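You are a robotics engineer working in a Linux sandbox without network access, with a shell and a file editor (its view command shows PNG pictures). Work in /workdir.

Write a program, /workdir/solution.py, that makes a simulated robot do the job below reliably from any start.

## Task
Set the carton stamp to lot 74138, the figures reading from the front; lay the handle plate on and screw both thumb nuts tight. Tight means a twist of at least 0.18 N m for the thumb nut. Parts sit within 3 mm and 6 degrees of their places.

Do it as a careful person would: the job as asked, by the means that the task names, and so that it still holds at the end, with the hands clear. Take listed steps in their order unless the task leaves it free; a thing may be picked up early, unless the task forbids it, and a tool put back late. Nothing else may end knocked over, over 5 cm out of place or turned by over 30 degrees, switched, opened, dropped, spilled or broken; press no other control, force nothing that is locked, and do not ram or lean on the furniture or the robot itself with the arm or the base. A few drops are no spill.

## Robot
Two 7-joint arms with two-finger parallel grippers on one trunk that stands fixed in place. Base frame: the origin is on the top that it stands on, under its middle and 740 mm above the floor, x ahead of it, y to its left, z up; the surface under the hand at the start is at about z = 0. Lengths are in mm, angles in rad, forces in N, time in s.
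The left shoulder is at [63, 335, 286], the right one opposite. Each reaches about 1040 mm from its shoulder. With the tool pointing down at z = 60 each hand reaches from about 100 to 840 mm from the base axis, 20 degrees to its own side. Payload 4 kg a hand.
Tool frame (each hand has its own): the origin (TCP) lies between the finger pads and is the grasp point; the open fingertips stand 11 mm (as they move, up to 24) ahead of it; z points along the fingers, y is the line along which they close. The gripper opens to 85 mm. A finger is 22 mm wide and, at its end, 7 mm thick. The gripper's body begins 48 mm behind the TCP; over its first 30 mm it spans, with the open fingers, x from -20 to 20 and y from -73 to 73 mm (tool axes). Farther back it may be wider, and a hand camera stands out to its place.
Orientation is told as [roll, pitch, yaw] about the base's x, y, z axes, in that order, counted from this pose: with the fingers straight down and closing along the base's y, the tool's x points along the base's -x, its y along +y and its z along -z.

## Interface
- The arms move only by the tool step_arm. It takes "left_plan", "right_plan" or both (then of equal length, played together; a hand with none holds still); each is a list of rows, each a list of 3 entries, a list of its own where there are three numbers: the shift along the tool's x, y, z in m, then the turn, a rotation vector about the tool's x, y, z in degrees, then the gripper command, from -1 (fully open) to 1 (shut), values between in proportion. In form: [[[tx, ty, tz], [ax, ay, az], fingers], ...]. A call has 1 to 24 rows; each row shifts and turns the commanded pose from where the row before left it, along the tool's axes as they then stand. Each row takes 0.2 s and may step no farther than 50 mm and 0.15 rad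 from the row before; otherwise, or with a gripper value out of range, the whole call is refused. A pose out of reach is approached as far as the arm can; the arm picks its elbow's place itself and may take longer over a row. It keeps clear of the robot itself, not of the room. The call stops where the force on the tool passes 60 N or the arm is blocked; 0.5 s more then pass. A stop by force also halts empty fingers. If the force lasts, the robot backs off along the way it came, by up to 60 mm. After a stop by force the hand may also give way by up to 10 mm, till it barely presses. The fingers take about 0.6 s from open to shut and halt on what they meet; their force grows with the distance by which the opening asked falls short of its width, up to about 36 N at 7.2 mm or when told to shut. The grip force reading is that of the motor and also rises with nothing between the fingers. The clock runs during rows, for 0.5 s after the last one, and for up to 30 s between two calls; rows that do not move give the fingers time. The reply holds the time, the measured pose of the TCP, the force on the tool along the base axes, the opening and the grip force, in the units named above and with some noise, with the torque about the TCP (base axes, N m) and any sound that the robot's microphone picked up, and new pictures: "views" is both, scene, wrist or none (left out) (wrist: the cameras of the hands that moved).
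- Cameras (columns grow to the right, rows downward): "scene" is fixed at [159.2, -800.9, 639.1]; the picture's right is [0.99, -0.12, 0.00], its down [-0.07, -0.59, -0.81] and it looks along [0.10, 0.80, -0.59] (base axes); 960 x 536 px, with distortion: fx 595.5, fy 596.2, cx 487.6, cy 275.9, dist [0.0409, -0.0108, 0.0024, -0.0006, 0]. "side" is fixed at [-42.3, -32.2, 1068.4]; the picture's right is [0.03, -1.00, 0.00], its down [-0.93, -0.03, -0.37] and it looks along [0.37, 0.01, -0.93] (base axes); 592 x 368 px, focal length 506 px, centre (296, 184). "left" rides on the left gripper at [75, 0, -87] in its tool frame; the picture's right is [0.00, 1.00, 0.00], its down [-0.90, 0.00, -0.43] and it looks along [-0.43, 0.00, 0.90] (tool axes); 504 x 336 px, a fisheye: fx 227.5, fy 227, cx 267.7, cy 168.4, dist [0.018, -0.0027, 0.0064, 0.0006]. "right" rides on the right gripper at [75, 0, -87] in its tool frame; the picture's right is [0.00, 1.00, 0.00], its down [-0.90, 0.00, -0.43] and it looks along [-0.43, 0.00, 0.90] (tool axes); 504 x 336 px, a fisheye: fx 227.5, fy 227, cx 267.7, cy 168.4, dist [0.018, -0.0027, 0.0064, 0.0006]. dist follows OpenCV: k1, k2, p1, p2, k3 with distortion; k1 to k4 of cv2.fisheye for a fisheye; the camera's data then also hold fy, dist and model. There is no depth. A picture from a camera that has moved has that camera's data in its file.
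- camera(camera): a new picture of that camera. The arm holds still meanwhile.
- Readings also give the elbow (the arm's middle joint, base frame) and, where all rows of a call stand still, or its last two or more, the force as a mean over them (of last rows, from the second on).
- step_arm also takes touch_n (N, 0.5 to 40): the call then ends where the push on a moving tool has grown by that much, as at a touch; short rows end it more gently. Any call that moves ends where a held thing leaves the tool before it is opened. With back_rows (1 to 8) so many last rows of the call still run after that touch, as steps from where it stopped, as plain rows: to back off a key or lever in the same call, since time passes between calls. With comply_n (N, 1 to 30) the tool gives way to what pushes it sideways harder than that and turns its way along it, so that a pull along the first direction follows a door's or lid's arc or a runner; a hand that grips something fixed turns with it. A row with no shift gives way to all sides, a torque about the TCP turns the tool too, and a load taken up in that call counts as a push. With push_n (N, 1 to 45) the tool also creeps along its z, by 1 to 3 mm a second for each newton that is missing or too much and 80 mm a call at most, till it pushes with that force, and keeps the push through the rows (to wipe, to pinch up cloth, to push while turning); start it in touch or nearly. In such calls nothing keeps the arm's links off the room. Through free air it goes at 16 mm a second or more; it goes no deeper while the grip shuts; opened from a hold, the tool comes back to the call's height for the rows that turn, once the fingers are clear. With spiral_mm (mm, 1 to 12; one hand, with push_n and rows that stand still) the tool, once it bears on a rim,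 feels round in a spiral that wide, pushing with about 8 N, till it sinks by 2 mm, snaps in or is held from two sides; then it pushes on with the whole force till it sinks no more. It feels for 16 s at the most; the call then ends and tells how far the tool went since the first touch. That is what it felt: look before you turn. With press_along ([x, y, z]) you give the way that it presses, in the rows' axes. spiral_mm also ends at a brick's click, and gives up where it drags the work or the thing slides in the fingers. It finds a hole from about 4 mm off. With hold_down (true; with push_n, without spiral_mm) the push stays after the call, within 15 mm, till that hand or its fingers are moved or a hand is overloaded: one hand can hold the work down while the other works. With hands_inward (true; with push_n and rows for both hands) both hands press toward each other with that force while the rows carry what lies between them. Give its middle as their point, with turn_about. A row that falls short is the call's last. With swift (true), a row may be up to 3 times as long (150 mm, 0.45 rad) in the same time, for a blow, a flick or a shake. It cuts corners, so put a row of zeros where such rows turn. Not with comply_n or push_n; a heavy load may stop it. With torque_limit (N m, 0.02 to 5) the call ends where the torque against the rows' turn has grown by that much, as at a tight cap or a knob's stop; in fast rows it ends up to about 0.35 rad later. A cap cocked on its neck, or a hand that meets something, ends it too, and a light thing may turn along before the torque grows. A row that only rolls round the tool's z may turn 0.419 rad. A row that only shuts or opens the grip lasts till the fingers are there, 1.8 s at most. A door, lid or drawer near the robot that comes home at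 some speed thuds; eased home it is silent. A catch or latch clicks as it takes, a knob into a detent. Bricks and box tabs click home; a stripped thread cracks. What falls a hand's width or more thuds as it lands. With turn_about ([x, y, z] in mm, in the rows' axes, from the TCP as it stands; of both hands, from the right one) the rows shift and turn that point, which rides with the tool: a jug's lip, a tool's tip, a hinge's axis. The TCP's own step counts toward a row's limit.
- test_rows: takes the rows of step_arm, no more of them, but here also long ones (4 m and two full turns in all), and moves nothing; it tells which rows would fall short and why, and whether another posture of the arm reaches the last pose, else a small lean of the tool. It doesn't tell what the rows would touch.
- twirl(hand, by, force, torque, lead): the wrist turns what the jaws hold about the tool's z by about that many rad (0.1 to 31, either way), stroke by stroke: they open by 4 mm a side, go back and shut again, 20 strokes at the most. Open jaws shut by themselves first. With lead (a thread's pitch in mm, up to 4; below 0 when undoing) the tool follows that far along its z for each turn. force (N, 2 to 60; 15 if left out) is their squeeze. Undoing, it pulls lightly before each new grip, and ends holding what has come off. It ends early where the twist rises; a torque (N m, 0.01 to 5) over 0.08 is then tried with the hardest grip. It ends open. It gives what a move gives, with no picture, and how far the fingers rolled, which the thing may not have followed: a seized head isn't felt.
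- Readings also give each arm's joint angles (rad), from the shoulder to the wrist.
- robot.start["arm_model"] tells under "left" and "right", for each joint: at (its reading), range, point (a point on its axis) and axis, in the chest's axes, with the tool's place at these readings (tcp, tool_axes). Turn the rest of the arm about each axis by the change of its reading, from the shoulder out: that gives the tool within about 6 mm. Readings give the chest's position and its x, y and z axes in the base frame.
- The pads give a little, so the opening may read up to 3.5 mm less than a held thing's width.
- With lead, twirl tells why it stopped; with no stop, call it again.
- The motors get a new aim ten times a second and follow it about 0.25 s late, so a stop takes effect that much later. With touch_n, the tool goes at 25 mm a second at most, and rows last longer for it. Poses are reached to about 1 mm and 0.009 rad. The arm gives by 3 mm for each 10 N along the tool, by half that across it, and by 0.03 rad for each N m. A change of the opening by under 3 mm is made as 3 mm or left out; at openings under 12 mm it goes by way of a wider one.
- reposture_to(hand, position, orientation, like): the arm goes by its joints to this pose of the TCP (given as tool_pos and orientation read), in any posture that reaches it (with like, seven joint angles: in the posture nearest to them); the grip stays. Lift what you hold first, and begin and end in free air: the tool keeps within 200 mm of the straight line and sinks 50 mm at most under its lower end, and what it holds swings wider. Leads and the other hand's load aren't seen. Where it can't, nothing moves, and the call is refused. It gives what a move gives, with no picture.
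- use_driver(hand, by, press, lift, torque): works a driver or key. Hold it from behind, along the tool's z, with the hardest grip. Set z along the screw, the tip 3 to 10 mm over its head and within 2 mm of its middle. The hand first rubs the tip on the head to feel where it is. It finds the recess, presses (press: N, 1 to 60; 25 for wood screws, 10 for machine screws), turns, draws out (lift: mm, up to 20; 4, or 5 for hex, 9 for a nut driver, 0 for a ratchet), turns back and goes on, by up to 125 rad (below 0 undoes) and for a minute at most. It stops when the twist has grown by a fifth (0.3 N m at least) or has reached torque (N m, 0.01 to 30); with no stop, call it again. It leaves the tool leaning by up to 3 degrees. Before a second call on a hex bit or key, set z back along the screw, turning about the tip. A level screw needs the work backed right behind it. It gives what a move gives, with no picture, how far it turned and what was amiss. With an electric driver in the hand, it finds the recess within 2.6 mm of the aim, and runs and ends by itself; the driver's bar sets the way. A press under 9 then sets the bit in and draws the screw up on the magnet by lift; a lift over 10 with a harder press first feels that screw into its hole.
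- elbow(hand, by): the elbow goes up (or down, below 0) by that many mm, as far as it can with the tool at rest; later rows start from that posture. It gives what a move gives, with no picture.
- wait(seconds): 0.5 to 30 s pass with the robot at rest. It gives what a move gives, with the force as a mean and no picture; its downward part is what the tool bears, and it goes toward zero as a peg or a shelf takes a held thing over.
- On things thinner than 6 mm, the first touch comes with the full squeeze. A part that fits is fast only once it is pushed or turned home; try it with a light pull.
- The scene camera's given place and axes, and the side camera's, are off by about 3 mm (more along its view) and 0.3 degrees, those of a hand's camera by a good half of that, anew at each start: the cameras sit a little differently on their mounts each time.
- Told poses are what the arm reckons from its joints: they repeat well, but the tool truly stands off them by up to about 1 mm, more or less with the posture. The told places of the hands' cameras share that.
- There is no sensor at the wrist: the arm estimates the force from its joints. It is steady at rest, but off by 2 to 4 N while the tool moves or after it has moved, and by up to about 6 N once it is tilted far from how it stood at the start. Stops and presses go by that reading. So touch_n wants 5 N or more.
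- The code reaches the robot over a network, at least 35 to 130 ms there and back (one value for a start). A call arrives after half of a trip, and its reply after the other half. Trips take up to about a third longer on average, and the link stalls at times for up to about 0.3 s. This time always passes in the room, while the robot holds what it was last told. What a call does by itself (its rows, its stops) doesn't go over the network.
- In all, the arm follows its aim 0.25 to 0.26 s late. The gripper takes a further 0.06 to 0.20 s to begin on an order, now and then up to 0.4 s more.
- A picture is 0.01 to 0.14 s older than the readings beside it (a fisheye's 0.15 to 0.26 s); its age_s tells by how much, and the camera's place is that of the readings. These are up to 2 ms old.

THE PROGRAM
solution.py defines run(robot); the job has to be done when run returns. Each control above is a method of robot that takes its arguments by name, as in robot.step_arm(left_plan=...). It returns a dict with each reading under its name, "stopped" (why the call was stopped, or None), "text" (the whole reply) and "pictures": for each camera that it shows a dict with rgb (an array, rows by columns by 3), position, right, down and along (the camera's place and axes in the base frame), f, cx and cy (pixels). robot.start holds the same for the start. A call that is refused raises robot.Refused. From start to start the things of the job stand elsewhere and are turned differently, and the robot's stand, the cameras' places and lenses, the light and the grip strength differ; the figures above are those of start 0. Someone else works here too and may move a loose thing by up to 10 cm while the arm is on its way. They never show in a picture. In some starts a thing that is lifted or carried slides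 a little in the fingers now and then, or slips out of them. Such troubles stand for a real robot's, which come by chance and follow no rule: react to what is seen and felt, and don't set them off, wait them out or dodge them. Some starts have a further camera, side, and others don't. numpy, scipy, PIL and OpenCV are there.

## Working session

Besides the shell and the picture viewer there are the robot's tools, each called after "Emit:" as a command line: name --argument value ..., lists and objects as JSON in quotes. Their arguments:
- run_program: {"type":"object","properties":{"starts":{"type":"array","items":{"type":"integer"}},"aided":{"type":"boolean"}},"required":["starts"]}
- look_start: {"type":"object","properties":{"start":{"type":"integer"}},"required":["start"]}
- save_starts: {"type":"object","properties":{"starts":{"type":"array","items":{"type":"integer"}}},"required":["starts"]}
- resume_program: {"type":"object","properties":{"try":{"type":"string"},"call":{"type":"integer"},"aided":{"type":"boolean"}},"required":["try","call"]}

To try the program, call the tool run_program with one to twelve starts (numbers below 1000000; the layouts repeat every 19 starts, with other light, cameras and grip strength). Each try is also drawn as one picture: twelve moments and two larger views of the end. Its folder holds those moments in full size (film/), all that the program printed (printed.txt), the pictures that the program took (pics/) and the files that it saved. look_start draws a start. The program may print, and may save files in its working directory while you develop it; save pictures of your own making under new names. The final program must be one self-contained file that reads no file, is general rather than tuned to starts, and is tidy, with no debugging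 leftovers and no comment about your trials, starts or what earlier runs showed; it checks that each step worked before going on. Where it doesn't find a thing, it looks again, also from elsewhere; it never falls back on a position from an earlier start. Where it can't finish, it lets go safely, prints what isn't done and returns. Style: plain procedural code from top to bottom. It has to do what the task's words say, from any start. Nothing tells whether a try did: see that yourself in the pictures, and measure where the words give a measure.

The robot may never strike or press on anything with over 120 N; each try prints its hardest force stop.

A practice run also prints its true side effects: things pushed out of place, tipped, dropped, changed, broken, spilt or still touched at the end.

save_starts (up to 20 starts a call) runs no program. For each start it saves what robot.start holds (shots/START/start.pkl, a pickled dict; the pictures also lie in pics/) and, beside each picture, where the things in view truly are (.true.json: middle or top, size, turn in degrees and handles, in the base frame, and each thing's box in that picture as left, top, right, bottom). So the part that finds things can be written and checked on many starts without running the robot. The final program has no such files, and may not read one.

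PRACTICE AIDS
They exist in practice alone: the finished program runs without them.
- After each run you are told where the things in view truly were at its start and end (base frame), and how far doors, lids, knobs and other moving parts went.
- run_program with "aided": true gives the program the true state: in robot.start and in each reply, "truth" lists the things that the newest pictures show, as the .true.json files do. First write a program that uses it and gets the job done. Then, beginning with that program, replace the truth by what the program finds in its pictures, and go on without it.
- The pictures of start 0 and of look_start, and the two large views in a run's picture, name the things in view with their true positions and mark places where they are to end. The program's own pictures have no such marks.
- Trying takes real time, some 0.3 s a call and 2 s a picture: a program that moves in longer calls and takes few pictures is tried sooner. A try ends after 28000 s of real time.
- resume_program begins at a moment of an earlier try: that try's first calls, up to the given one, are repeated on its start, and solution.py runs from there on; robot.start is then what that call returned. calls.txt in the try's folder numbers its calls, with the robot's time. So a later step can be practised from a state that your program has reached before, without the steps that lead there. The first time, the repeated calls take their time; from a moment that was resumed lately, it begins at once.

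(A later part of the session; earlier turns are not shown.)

View /workdir/v1.png

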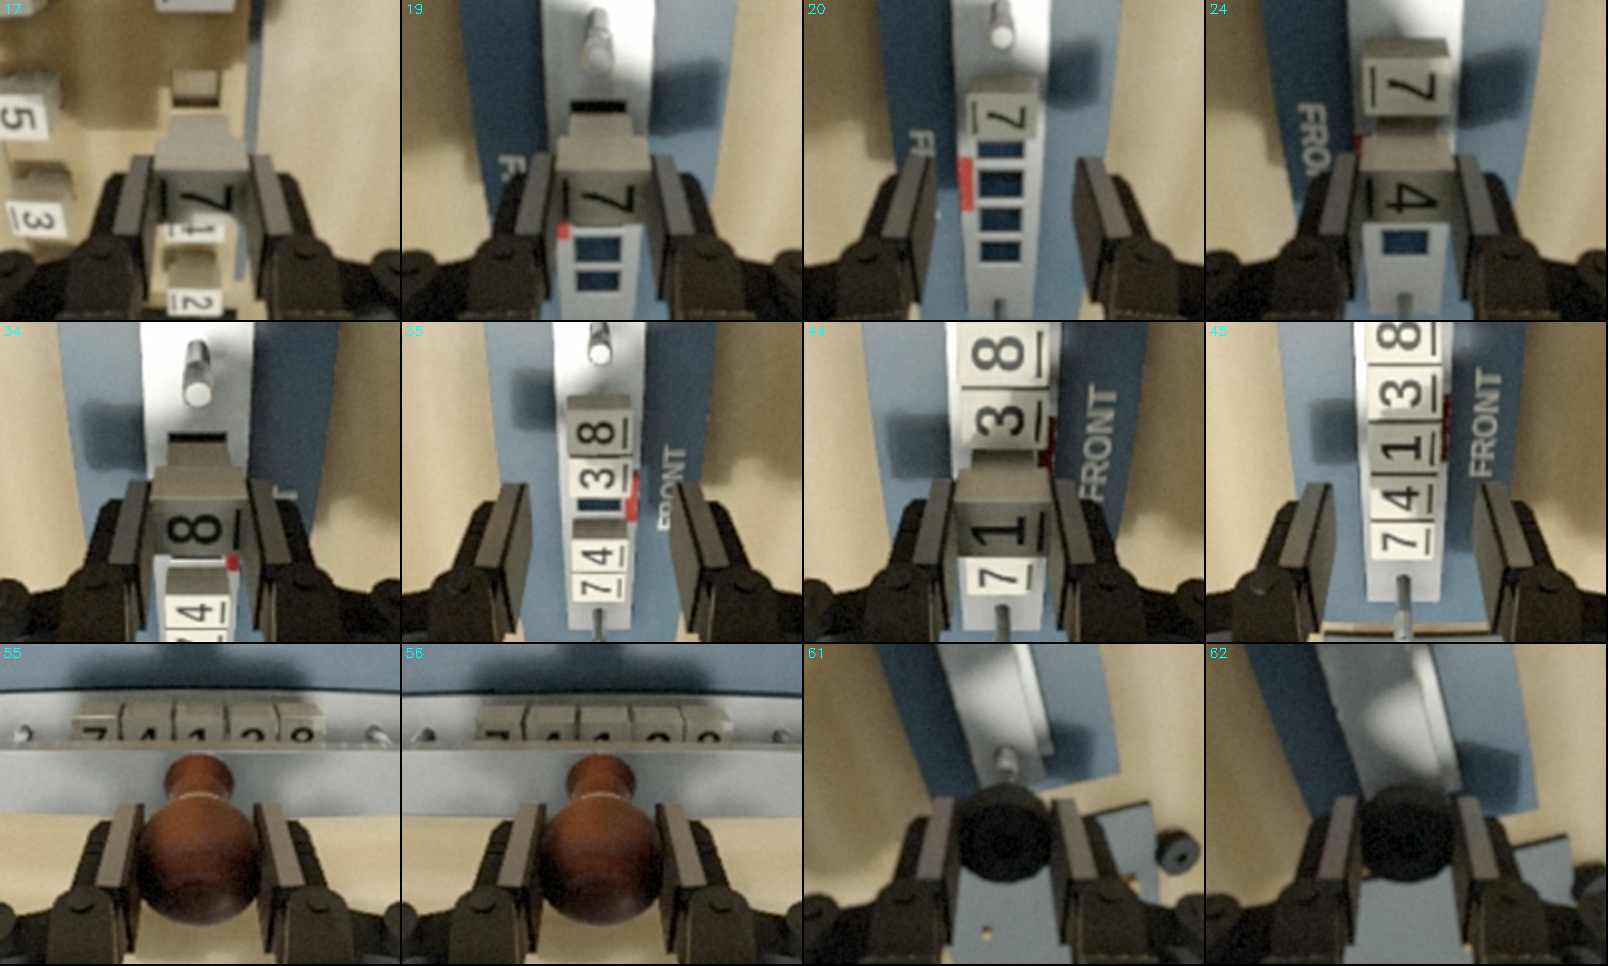

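```bash
cd /workdir; wc -l dev/*.py; cat dev/p1_motion.py
```

```text
    42 dev/base.py
    33 dev/cam.py
    33 dev/collect.py
    26 dev/e1.py
    41 dev/e2.py
    44 dev/e3.py
    44 dev/harness.py
    30 dev/mkworlds.py
   113 dev/mock.py
    14 dev/mont.py
    64 dev/off.py
   507 dev/p1_motion.py
   162 dev/p2_camera.py
   207 dev/p3_shapes.py
   289 dev/p4_things.py
   149 dev/p5_seek.py
   218 dev/p6_handle.py
   108 dev/p7_job.py
  2124 total
"""Set the carton stamp to its lot number, lay the handle plate on and tighten both thumb nuts.

Lengths are in mm and angles in rad. A pose is a 4 x 4 matrix in the robot's base frame.
"""
import itertools

import cv2
import numpy as np
from scipy import ndimage
from scipy.spatial import ConvexHull
from scipy.spatial.transform import Rotation

LOT = "74138"
HANDS = ("left", "right")
OTHER = {"left": "right", "right": "left"}
X, Y, Z = np.eye(3)
DOWN = np.diag([-1.0, 1.0, -1.0])
FULL_GAP = 85.0
NO_LOAD = np.zeros((0, 4))
REST = [0, -0.25, 0, 0.9, 0, 1.2]  # the first six joints of an idle arm

state = {}  # the robot, its newest readings, and per hand: arm model, aim, finger order, camera mount
world = {}  # what has been seen: fixed furniture as boxes, and the loose things


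class Trouble(Exception):
    """A step did not work; the caller looks again and tries anew."""


# ---------------------------------------------------------------- geometry

def unit(v):
    return v / (np.linalg.norm(v, axis=-1, keepdims=True) + 1e-12)


def rot(vector):
    """Rotation matrices of rotation vectors."""
    vector = np.array(vector, float)
    return Rotation.from_rotvec(vector.reshape(-1, 3)).as_matrix().reshape(vector.shape + (3,))


def rotvec(matrix):
    """Rotation vectors of rotation matrices."""
    return Rotation.from_matrix(matrix.reshape(-1, 3, 3)).as_rotvec().reshape(matrix.shape[:-1])


def about(axis, angle):
    return rot(np.multiply.outer(angle, axis))


def pose(turn=np.eye(3), place=(0, 0, 0)):
    turn, place = np.asarray(turn), np.asarray(place, float)
    result = np.zeros(np.broadcast_shapes(turn.shape[:-2], place.shape[:-1]) + (4, 4))
    result[..., :3, :3], result[..., :3, 3], result[..., 3, 3] = turn, place, 1
    return result


def shift(*place):
    return pose(place=place)


def inverse(frame):
    return np.linalg.inv(frame)


def carry(frame, points):
    """Points given in a frame (or in each of many frames), in the frame's parent."""
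    return np.asarray(points, float) @ np.swapaxes(frame[..., :3, :3], -1, -2) + frame[..., None, :3, 3]


def spot(frame, point):
    return frame[..., :3, :3] @ np.asarray(point, float) + frame[..., :3, 3]


def heading(vector):
    return np.arctan2(vector[..., 1], vector[..., 0])


def lean(frame):
    """Angle between a frame's z and the vertical."""
    return np.arccos(np.clip(frame[..., 2, 2], -1, 1))


def apart(a, b):
    """Distance and angle between two poses."""
    turn = b[..., :3, :3] @ np.swapaxes(a[..., :3, :3], -1, -2)
    angle = np.arccos(np.clip((np.trace(turn, axis1=-2, axis2=-1) - 1) / 2, -1, 1))
    return np.linalg.norm(b[..., :3, 3] - a[..., :3, 3], axis=-1), angle


def glide(a, b, steps, long_way=False):
    """Poses on a straight way from a (left out) to b, turning about the vertical and tilting evenly."""
    turn = b[:3, :3] @ a[:3, :3].T
    quaternion = Rotation.from_matrix(turn).as_quat(canonical=True)
    twist = 2 * np.arctan2(quaternion[2], quaternion[3])
    tilt = rotvec(about(Z, -twist) @ turn)
    if long_way:
        twist -= 2 * np.pi * np.sign(twist)
    share = np.arange(1, steps + 1) / steps
    return pose(about(Z, share * twist) @ about(tilt, share) @ a[:3, :3],
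                a[:3, 3] + np.outer(share, b[:3, 3] - a[:3, 3]))


def lifted(frame, height):
    """The pose, raised to that height if it is lower."""
    return shift(0, 0, max(0.0, height - frame[2, 3])) @ frame


# ---------------------------------------------------------------- arm kinematics

def arm_model(start, hand):
    told = start["arm_model"][hand]
    chest = pose(np.array(start["chest axes"]).T, start["chest position"])
    axes, points = unit(np.array(told["axis"]) @ chest[:3, :3].T), carry(chest, told["point"])
    twists = np.zeros((7, 4, 4))
    twists[:, :3, :3] = np.cross(np.eye(3), axes[:, None])
    twists[:, :3, 3] = np.cross(points, axes)
    tool = chest @ pose(rot(rotvec(np.array(told["tool_axes"]).T)), told["tcp"])
    return dict(at=np.array(told["at"]), range=np.array(told["range"]), axes=axes, points=points,
                twists=twists, tool=tool)


def forward(hand, joints):
    """Tool poses, joint axes and joint points for rows of joint angles."""
    arm = state[hand]["arm"]
    change = (np.atleast_2d(joints) - arm["at"])[..., None, None]
    frame, axes, points = np.tile(np.eye(4), (len(change), 1, 1)), [], []
    for i, twist in enumerate(arm["twists"]):
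        axes.append(frame[:, :3, :3] @ arm["axes"][i])
        points.append(spot(frame, arm["points"][i]))
        frame = frame @ (np.eye(4) + np.sin(change[:, i]) * twist + (1 - np.cos(change[:, i])) * twist @ twist)
    return frame @ arm["tool"], np.stack(axes, 1), np.stack(points, 1)


def converge(hand, joints, goals, rounds):
    """Move rows of joint angles toward their goal poses by the smallest steps, as the arm does."""
    for _ in range(rounds):
        tool, axes, points = forward(hand, joints)
        turn = goals[:, :3, :3] @ np.swapaxes(tool[:, :3, :3], 1, 2)
        error = np.hstack([(goals - tool)[:, :3, 3] / 1000, (turn - np.swapaxes(turn, 1, 2))[:, [2, 0, 1], [1, 2, 0]] / 2])
        rates = np.concatenate([np.cross(axes, tool[:, None, :3, 3] - points) / 1000, axes], 2)
        step = rates @ np.linalg.solve(np.swapaxes(rates, 1, 2) @ rates + 1e-5 * np.eye(6), error[..., None])
        joints = joints + np.clip(step[..., 0], -0.5, 0.5)
    return joints


def euler_zyz(turn, branch):
    first = np.arctan2(branch * turn[:, 1, 2], branch * turn[:, 0, 2])
    second = branch * np.arccos(np.clip(turn[:, 2, 2], -1, 1))
    return np.stack([first, second, np.arctan2(branch * turn[:, 2, 1], -branch * turn[:, 2, 0])], 1)


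def wrist_span(hand, goals):
    """The way from the shoulder to the wrist for tool poses, and the lengths of upper arm and forearm."""
    tool, _, points = forward(hand, np.zeros(7))
    shoulder, elbow, wrist = points[0, [1, 3, 5]]
    span = goals[..., :3, 3] - goals[..., :3, 2] * (tool[0, 2, 3] - wrist[2]) - shoulder
    return span, elbow[2] - shoulder[2], wrist[2] - elbow[2]


def in_reach(hand, goals):
    """A quick test that the elbow need be neither folded up nor stretched out."""
    span, upper, fore = wrist_span(hand, goals)
    length = np.linalg.norm(span, axis=-1)
    bend = np.arccos(np.clip((length ** 2 - upper ** 2 - fore ** 2) / (2 * upper * fore), -1, 1))
    return (bend > 0.4) & (bend < state[hand]["arm"]["range"][3, 1] - 0.04)


def postures(hand, goals):
    """Several elbow-up postures for each of the tool poses: an array of goals x postures x 7."""
    straight, axes, _ = forward(hand, np.zeros(7))
    signs = np.sign(axes[0].sum(1))
    span, upper, fore = wrist_span(hand, goals)
    length = np.linalg.norm(span, axis=1)
    bend = np.arccos(np.clip((length ** 2 - upper ** 2 - fore ** 2) / (2 * upper * fore), -0.95, 0.99))
    rise = np.arctan2(fore * np.sin(bend), upper + fore * np.cos(bend))
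    plane = about(Z, heading(span)) @ about(Y, np.arccos(span[:, 2] / length) - rise)
    found = []
    for swivel, branch in itertools.product((0.02, -0.35, 0.35), (1, -1)):
        shoulder = rot(unit(span) * swivel) @ plane
        one, two = euler_zyz(shoulder, 1), euler_zyz(shoulder, -1)
        first = np.where((np.abs(one).sum(1) < np.abs(two).sum(1))[:, None], one, two)
        wrist = np.swapaxes(shoulder @ about(Y, bend), 1, 2) @ goals[:, :3, :3] @ straight[0, :3, :3].T
        found.append(np.column_stack([first, bend, euler_zyz(wrist, branch)]) * signs)
    joints = converge(hand, np.stack(found, 1).reshape(-1, 7), np.repeat(goals, len(found), 0), 4)
    return ((joints + np.pi) % (2 * np.pi) - np.pi).reshape(len(goals), -1, 7)


def trace(hand, joints, paths):
    """Follow each path from its row of joint angles: how far the joints stay from their ends, and the last angles."""
    low, high = state[hand]["arm"]["range"].T
    boxes = fixed_boxes(hand)
    margin, bones = np.full(len(joints), 0.5), []
    for goals in np.swapaxes(paths, 0, 1):
        before, joints = joints, converge(hand, joints, goals, 2)
        tool, _, points = forward(hand, joints)
        distance, angle = apart(tool, goals)
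        margin = np.minimum(margin, np.minimum(joints - low, high - joints).min(1))
        margin[(distance > 2) | (angle > 0.02) | (np.abs(joints - before).max(1) > 0.9)] = -1
        bones.append(arm_spheres(points)[:, 3:])
    margin[clearance(np.stack(bones, 1), boxes).min(1) < 10] = -1
    return margin, joints


# ---------------------------------------------------------------- keeping clear

def box(frame, centre, size):
    return frame @ shift(*centre), np.array(size, float) / 2


def box_distance(points, frame, half):
    beyond = np.abs((points - frame[:3, 3]) @ frame[:3, :3]) - half
    return np.linalg.norm(np.maximum(beyond, 0), axis=-1) + np.minimum(beyond.max(-1), 0)


def clearance(spheres, boxes):
    """For sets of spheres (x, y, z, radius), the least gap to the table and the boxes, counted up to 30 mm."""
    flat = spheres.reshape(-1, 4)
    gaps = np.minimum(flat[:, 2] - flat[:, 3], 30.0)
    x, y, z, reach = np.ascontiguousarray(flat.T) + np.array([[0], [0], [0], [30.0]])
    for frame, half in boxes:
        extent = np.abs(frame[:3, :3]) @ half
        near = np.flatnonzero((z - reach < frame[2, 3] + extent[2]) & (np.abs(y - frame[1, 3]) - reach < extent[1]))
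        near = near[np.abs(x[near] - frame[0, 3]) - reach[near] < extent[0]]
        gaps[near] = np.minimum(gaps[near], box_distance(flat[near, :3], frame, half) - flat[near, 3])
    return gaps.reshape(spheres.shape[:-1]).min(-1)


def moved_spheres(frames, spheres):
    points = carry(frames, spheres[:, :3])
    return np.concatenate([points, np.broadcast_to(spheres[:, 3:], points.shape[:-1] + (1,))], -1)


def fingertip(gap):
    """How far the fingertips stand ahead of the TCP at that opening."""
    return np.sqrt(57.2 ** 2 - (gap / 2 - 4.9) ** 2) - 32.3


def hand_spheres(gap):
    """The hand and wrist as spheres in the tool frame; all but the fingers have some room to spare."""
    tip, pad = fingertip(gap), gap / 2
    knee, hip = np.array([pad + 19, tip - 47]), np.array([66 + gap / 20, -57 - gap / 3])
    half = [(x, pad + y, tip - z, 0) for x in (-11, -4, 4, 11) for y, z in ((0, 0), (7, 0), (13, 6))]
    half += [(x, pad + y, tip - z, 0) for x in (-11, 11) for y in (0, 13) for z in (9, 18, 27, 36)]
    half += [(x, *(knee + share * (hip - knee)), 14) for x in (-8, 8) for share in (0, 0.33, 0.67, 1)]
    half += [(x, pad + 6, tip - 47, 9) for x in (-12, 12)]
    half += [(0, 12, -68, 22), (0, 26, -85, 24), (-43, 9, -90, 18), (-43, 9, -108, 18), (78, 6, -90, 24),
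             (58, 28, -152, 28)]
    spheres = half + [(x, -y, z, r) for x, y, z, r in half]
    spheres += [(52, 0, -108, 16), (62, 0, -152, 28), (0, 0, -118, 48), (0, 0, -155, 50), (0, 0, -200, 54),
                (0, 0, -255, 56), (0, 0, -310, 60)]
    return np.array(spheres, float)


def arm_spheres(points):
    """Spheres along upper arm and forearm, from the points of the joints."""
    shares = np.array([0.0, 0.33, 0.67])[:, None]
    bones = [points[:, None, a] + shares * (points[:, None, b] - points[:, None, a]) for a, b in ((1, 3), (3, 5))]
    centres = np.concatenate(bones + [points[:, None, 5]], 1)
    return np.concatenate([centres, np.full(centres.shape[:2] + (1,), 58.0)], 2)


def bar(a, b, width):
    """A box along the line from a to b."""
    along = unit(b - a)
    side = unit(np.cross(along, [0.01, 1, 0.02]))
    return box(pose(np.column_stack([side, np.cross(along, side), along]), (a + b) / 2), (0, 0, 0),
               (width, width, np.linalg.norm(b - a)))


def stand_boxes():
    return [box(np.eye(4), (-10, 0, 55), (190, 100, 110)), bar(100 * Z, np.array([-160.0, 0, 700]), 70)]


def column_boxes(hand):
    """The round column that carries an arm, with the shoulder on top."""
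    foot = state[hand]["arm"]["points"][0] * [1, 1, 0]
    return [box(pose(about(Z, i * np.pi / 4), foot), (0, 0, 170), (98, 41, 340)) for i in range(4)] + [box(shift(*foot), (0, 0, 285), (98, 130, 110))]


def arm_boxes(hand, joints=None):
    """The column, upper arm, forearm and hand of an arm, as it stands or in a given posture."""
    tool, _, points = forward(hand, joints_of(hand) if joints is None else joints)
    chain = [points[0, 1] + 50 * Z, points[0, 3], points[0, 5], tool[0, :3, 3]]
    return column_boxes(hand) + [bar(a, b, 104) for a, b in zip(chain, chain[1:])]


def fixed_boxes(hand):
    """The tall things that the whole arm has to keep off: walls, leaflet, the stand and the other arm.

    An arm leaves its rest only after the other one has gone to rest."""
    return world["tall"] + stand_boxes() + arm_boxes(OTHER[hand], REST + [0] if resting(hand) else None)


def obstacles(hand, but=()):
    """Everything that a hand has to keep off, as boxes."""
    return fixed_boxes(hand) + column_boxes(hand) + boxes_of(but)


def hand_clearance(frames, gap, boxes, load=NO_LOAD):
    return clearance(moved_spheres(frames, np.vstack([hand_spheres(gap), load])), boxes)


# ---------------------------------------------------------------- moving

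def joints_of(hand):
    return np.array(state["readings"][hand + "_joint angles"])


def tool_of(hand):
    readings = state["readings"]
    return pose(Rotation.from_euler("xyz", readings[hand + "_orientation"]).as_matrix() @ DOWN, readings[hand + "_tool_pos"])


def gap_of(hand):
    return state["readings"][hand + "_finger_gap"]


def note(hand, reply, aim=None):
    """Keep a reply's readings, and the pose that the hand is now told to hold."""
    state["readings"] = reply
    state[hand]["aim"] = tool_of(hand)
    if aim is not None and not reply["stopped"]:
        distance, angle = apart(aim, tool_of(hand))
        if distance < 4 and angle < 0.04:
            state[hand]["aim"] = aim
    return reply


def rows_along(hand, path, stride):
    """Rows of step_arm that lead through the poses, and the pose after each row."""
    rows, reached, here = [], [], state[hand]["aim"]
    for goal in path:
        distance, angle = apart(here, goal)
        for there in glide(here, goal, max(1, int(np.ceil(max(distance / stride, angle / 0.14))))):
            step = inverse(here) @ there
            rows.append([(step[:3, 3] / 1000).tolist(), np.degrees(rotvec(step[:3, :3])).tolist(), state[hand]["grip"]])
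            reached.append(there)
            here = there
    return rows, reached


def follow(hand, path, stride=45.0, **options):
    """Lead the tool through the poses; returns why it stopped early, or None."""
    rows, reached = rows_along(hand, path, stride)
    for first in range(0, len(rows), 24):
        reply = state["robot"].step_arm(**{hand + "_plan": rows[first:first + 24]}, **options)
        if note(hand, reply, reached[first:first + 24][-1])["stopped"]:
            return reply["stopped"]
    return None


def move(hand, path, stride=45.0):
    """Lead the tool through free air."""
    stopped = follow(hand, path, stride)
    if stopped or apart(tool_of(hand), path[-1])[0] > 5:
        raise Trouble(f"the {hand} hand did not get where it was sent ({stopped})")


def set_gap(hand, gap):
    """Order an opening of the fingers; it is made with the next move."""
    state[hand]["grip"] = float(np.clip(1 - 2 * gap / FULL_GAP, -1, 1))


def fingers(hand, gap):
    set_gap(hand, gap)
    follow(hand, [state[hand]["aim"]])


def reachable(hand, path):
    """Ask the robot whether it can follow the poses from where it stands."""
    rows, here = [], state[hand]["aim"]
    for there in path[np.unique(np.linspace(0, len(path) - 1, 24).round().astype(int))]:
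        step = inverse(here) @ there
        rows.append([(step[:3, 3] / 1000).tolist(), np.degrees(rotvec(step[:3, :3])).tolist(), state[hand]["grip"]])
        here = there
    return "fall short" not in state["robot"].test_rows(**{hand + "_plan": rows})["text"]


def route(corners, long_way=False, stride=45.0):
    """Closely spaced poses through the corners, the first left out."""
    legs = []
    for a, b in zip(corners, corners[1:]):
        distance, angle = apart(a, b)
        turning = long_way and angle > 0.8
        steps = int(np.ceil(max(distance / stride, (2 * np.pi - angle if turning else angle) / 0.13)))
        legs += list(glide(a, b, steps, turning)) if distance > 0.01 or angle > 1e-4 else []
    return np.array(legs or [corners[-1]])


def swing_is_clear(hand, start, end):
    """Whether the arm keeps well off everything when its joints go straight from one posture to another."""
    tools, _, points = forward(hand, np.linspace(start, end, 40))
    gaps = hand_clearance(tools, FULL_GAP, obstacles(hand))
    return gaps.min() > 20 and tools[:, 2, 3].min() > 130 and clearance(arm_spheres(points)[:, 3:], fixed_boxes(hand)).min() > 15


def swing(hand, joints):
    goal = forward(hand, joints)[0][0]
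    angles = Rotation.from_matrix(goal[:3, :3] @ DOWN).as_euler("xyz")
    try:
        reply = state["robot"].reposture_to(hand=hand, position=goal[:3, 3].tolist(), orientation=angles.tolist(),
                                            like=[float(angle) for angle in joints])
    except state["robot"].Refused:
        return False
    return not note(hand, reply, goal)["stopped"]


def bowed(hand, path):
    """The path, pushed outward where the wrist would pass too near the arm's own column."""
    span = wrist_span(hand, path)[0] * [1, 1, 0]
    radius = np.linalg.norm(span, axis=1)
    push = np.maximum(np.minimum(np.linspace(radius[0], radius[-1], len(path)), 300) - radius, 0)
    return pose(place=unit(span) * push[:, None]) @ path


def keeps_clear(hand, way):
    """Whether the hand and its load keep off everything on a way, or come no nearer than at its ends."""
    gap = max(gap_of(hand), (1 - state[hand]["grip"]) * FULL_GAP / 2)
    gaps = hand_clearance(way, gap, obstacles(hand), state[hand]["load"])
    return gaps.min() > min(12.0, gaps[0] - 1, gaps[-1] - 1)


def retreats(hand, joints):
    """Postures in the free air that the arm can take from a posture, each with the way there."""
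    here, found = forward(hand, joints)[0][0], []
    for height, share in ((170, 0), (260, 0), (260, 0.5), (330, 1)):
        top = lifted(here, height)
        inward = (state[hand]["arm"]["points"][0] * [0, 0.3, 0] + 340 * X - top[:3, 3]) * [share, share, 0]
        way = np.concatenate([[here], route([here, top, shift(*inward) @ top])])
        margin, after = trace(hand, joints[None], way[None])
        if not found and here[2, 3] > 600:
            return [(joints, way[:1])]
        if margin[0] > 0.01 and keeps_clear(hand, way):
            found.append((after[0], way[1:]))
    return found


def repose(hand, joints):
    """Take another posture by way of the free air above the table."""
    pairs = list(itertools.product(retreats(hand, joints_of(hand)), retreats(hand, joints)))
    for detour, ((start, way), (end, _)) in itertools.product((False, True), pairs):
        stops = [start] + [np.r_[0, 0.1, 0, 1.45, 0, 1.3, (start[6] + end[6]) / 2]] * detour + [end]
        if all(swing_is_clear(hand, a, b) for a, b in zip(stops, stops[1:])):
            if apart(way[0], way[-1])[0] > 1:
                move(hand, way)
            if all(swing(hand, stop) for stop in stops[1:]):
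                return
            break
    raise Trouble(f"the {hand} arm finds no way to another posture")


def resting(hand):
    return np.abs(joints_of(hand)[:6] - REST).max() < 0.25


def rest(hand):
    """Fold an idle arm up high, out of the other one's way."""
    if not resting(hand):
        choices = np.array([REST + [roll] for roll in (np.clip(joints_of(hand)[6], -2, 2), 0, 1.5, -1.5)])
        gaps = hand_clearance(forward(hand, choices)[0], FULL_GAP, obstacles(hand))
        repose(hand, choices[gaps.argmax()])


def way_to(hand, path):
    """A clear way to the first pose of a path, after which the arm can follow the path; None if there is none."""
    here = state[hand]["aim"]
    for long_way, height in itertools.product((False, True), (0, 110, 160, 230, 320)):
        up, over = lifted(here, height), lifted(path[0], height)
        across = bowed(hand, np.concatenate([[up], route([up, over], long_way)]))
        way = np.concatenate([[here], route([here, up]), across[1:], route([over, path[0]])])
        way = way[np.r_[True, np.hypot(*apart(way[:-1], way[1:])) > 1e-3]]
        whole = np.concatenate([way, route(path)])
        if keeps_clear(hand, way) and trace(hand, joints_of(hand)[None], whole[None])[0][0] > 0.03 and reachable(hand, whole):
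            return way[min(1, len(way) - 1):]
    return None


def go(hand, path, joints):
    """Bring the empty hand to the first pose of a path, in a posture from which the whole path can be followed."""
    way = None if resting(hand) else way_to(hand, path)
    if way is None:
        repose(hand, joints)
        way = way_to(hand, path)
    if way is None:
        raise Trouble(f"the {hand} arm cannot follow its path")
    move(hand, way)


def best_path(hand, paths, costs):
    """Of equally long paths, the cheapest that the arm can follow: its cost, its index and a posture to begin in."""
    joints = postures(hand, paths[:, 0])
    count = joints.shape[1]
    margin = trace(hand, joints.reshape(-1, 7), np.repeat(paths, count, 0))[0].reshape(-1, count)
    effort = np.abs(joints - joints_of(hand))[..., [0, 2, 4, 6]].max(2) * 0.3 + 0.1 * np.abs(joints[..., [2, 4]]).sum(2)
    total = np.where(margin > 0.05, np.asarray(costs)[:, None] + effort + 4 * np.maximum(0.25 - margin, 0), np.inf)
    index, variant = np.unravel_index(total.argmin(), total.shape)
    return total[index, variant] + 1.5 * resting(hand), index, joints[index, variant]


def begin(robot):
    state.update(robot=robot, readings=robot.start)
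    world.update(tall=[], low=[], clutter=[], things=[], views=[])
    for hand in HANDS:
        state[hand] = dict(arm=arm_model(robot.start, hand), aim=tool_of(hand), grip=-1.0, load=NO_LOAD, mount=NOMINAL_MOUNT)
```

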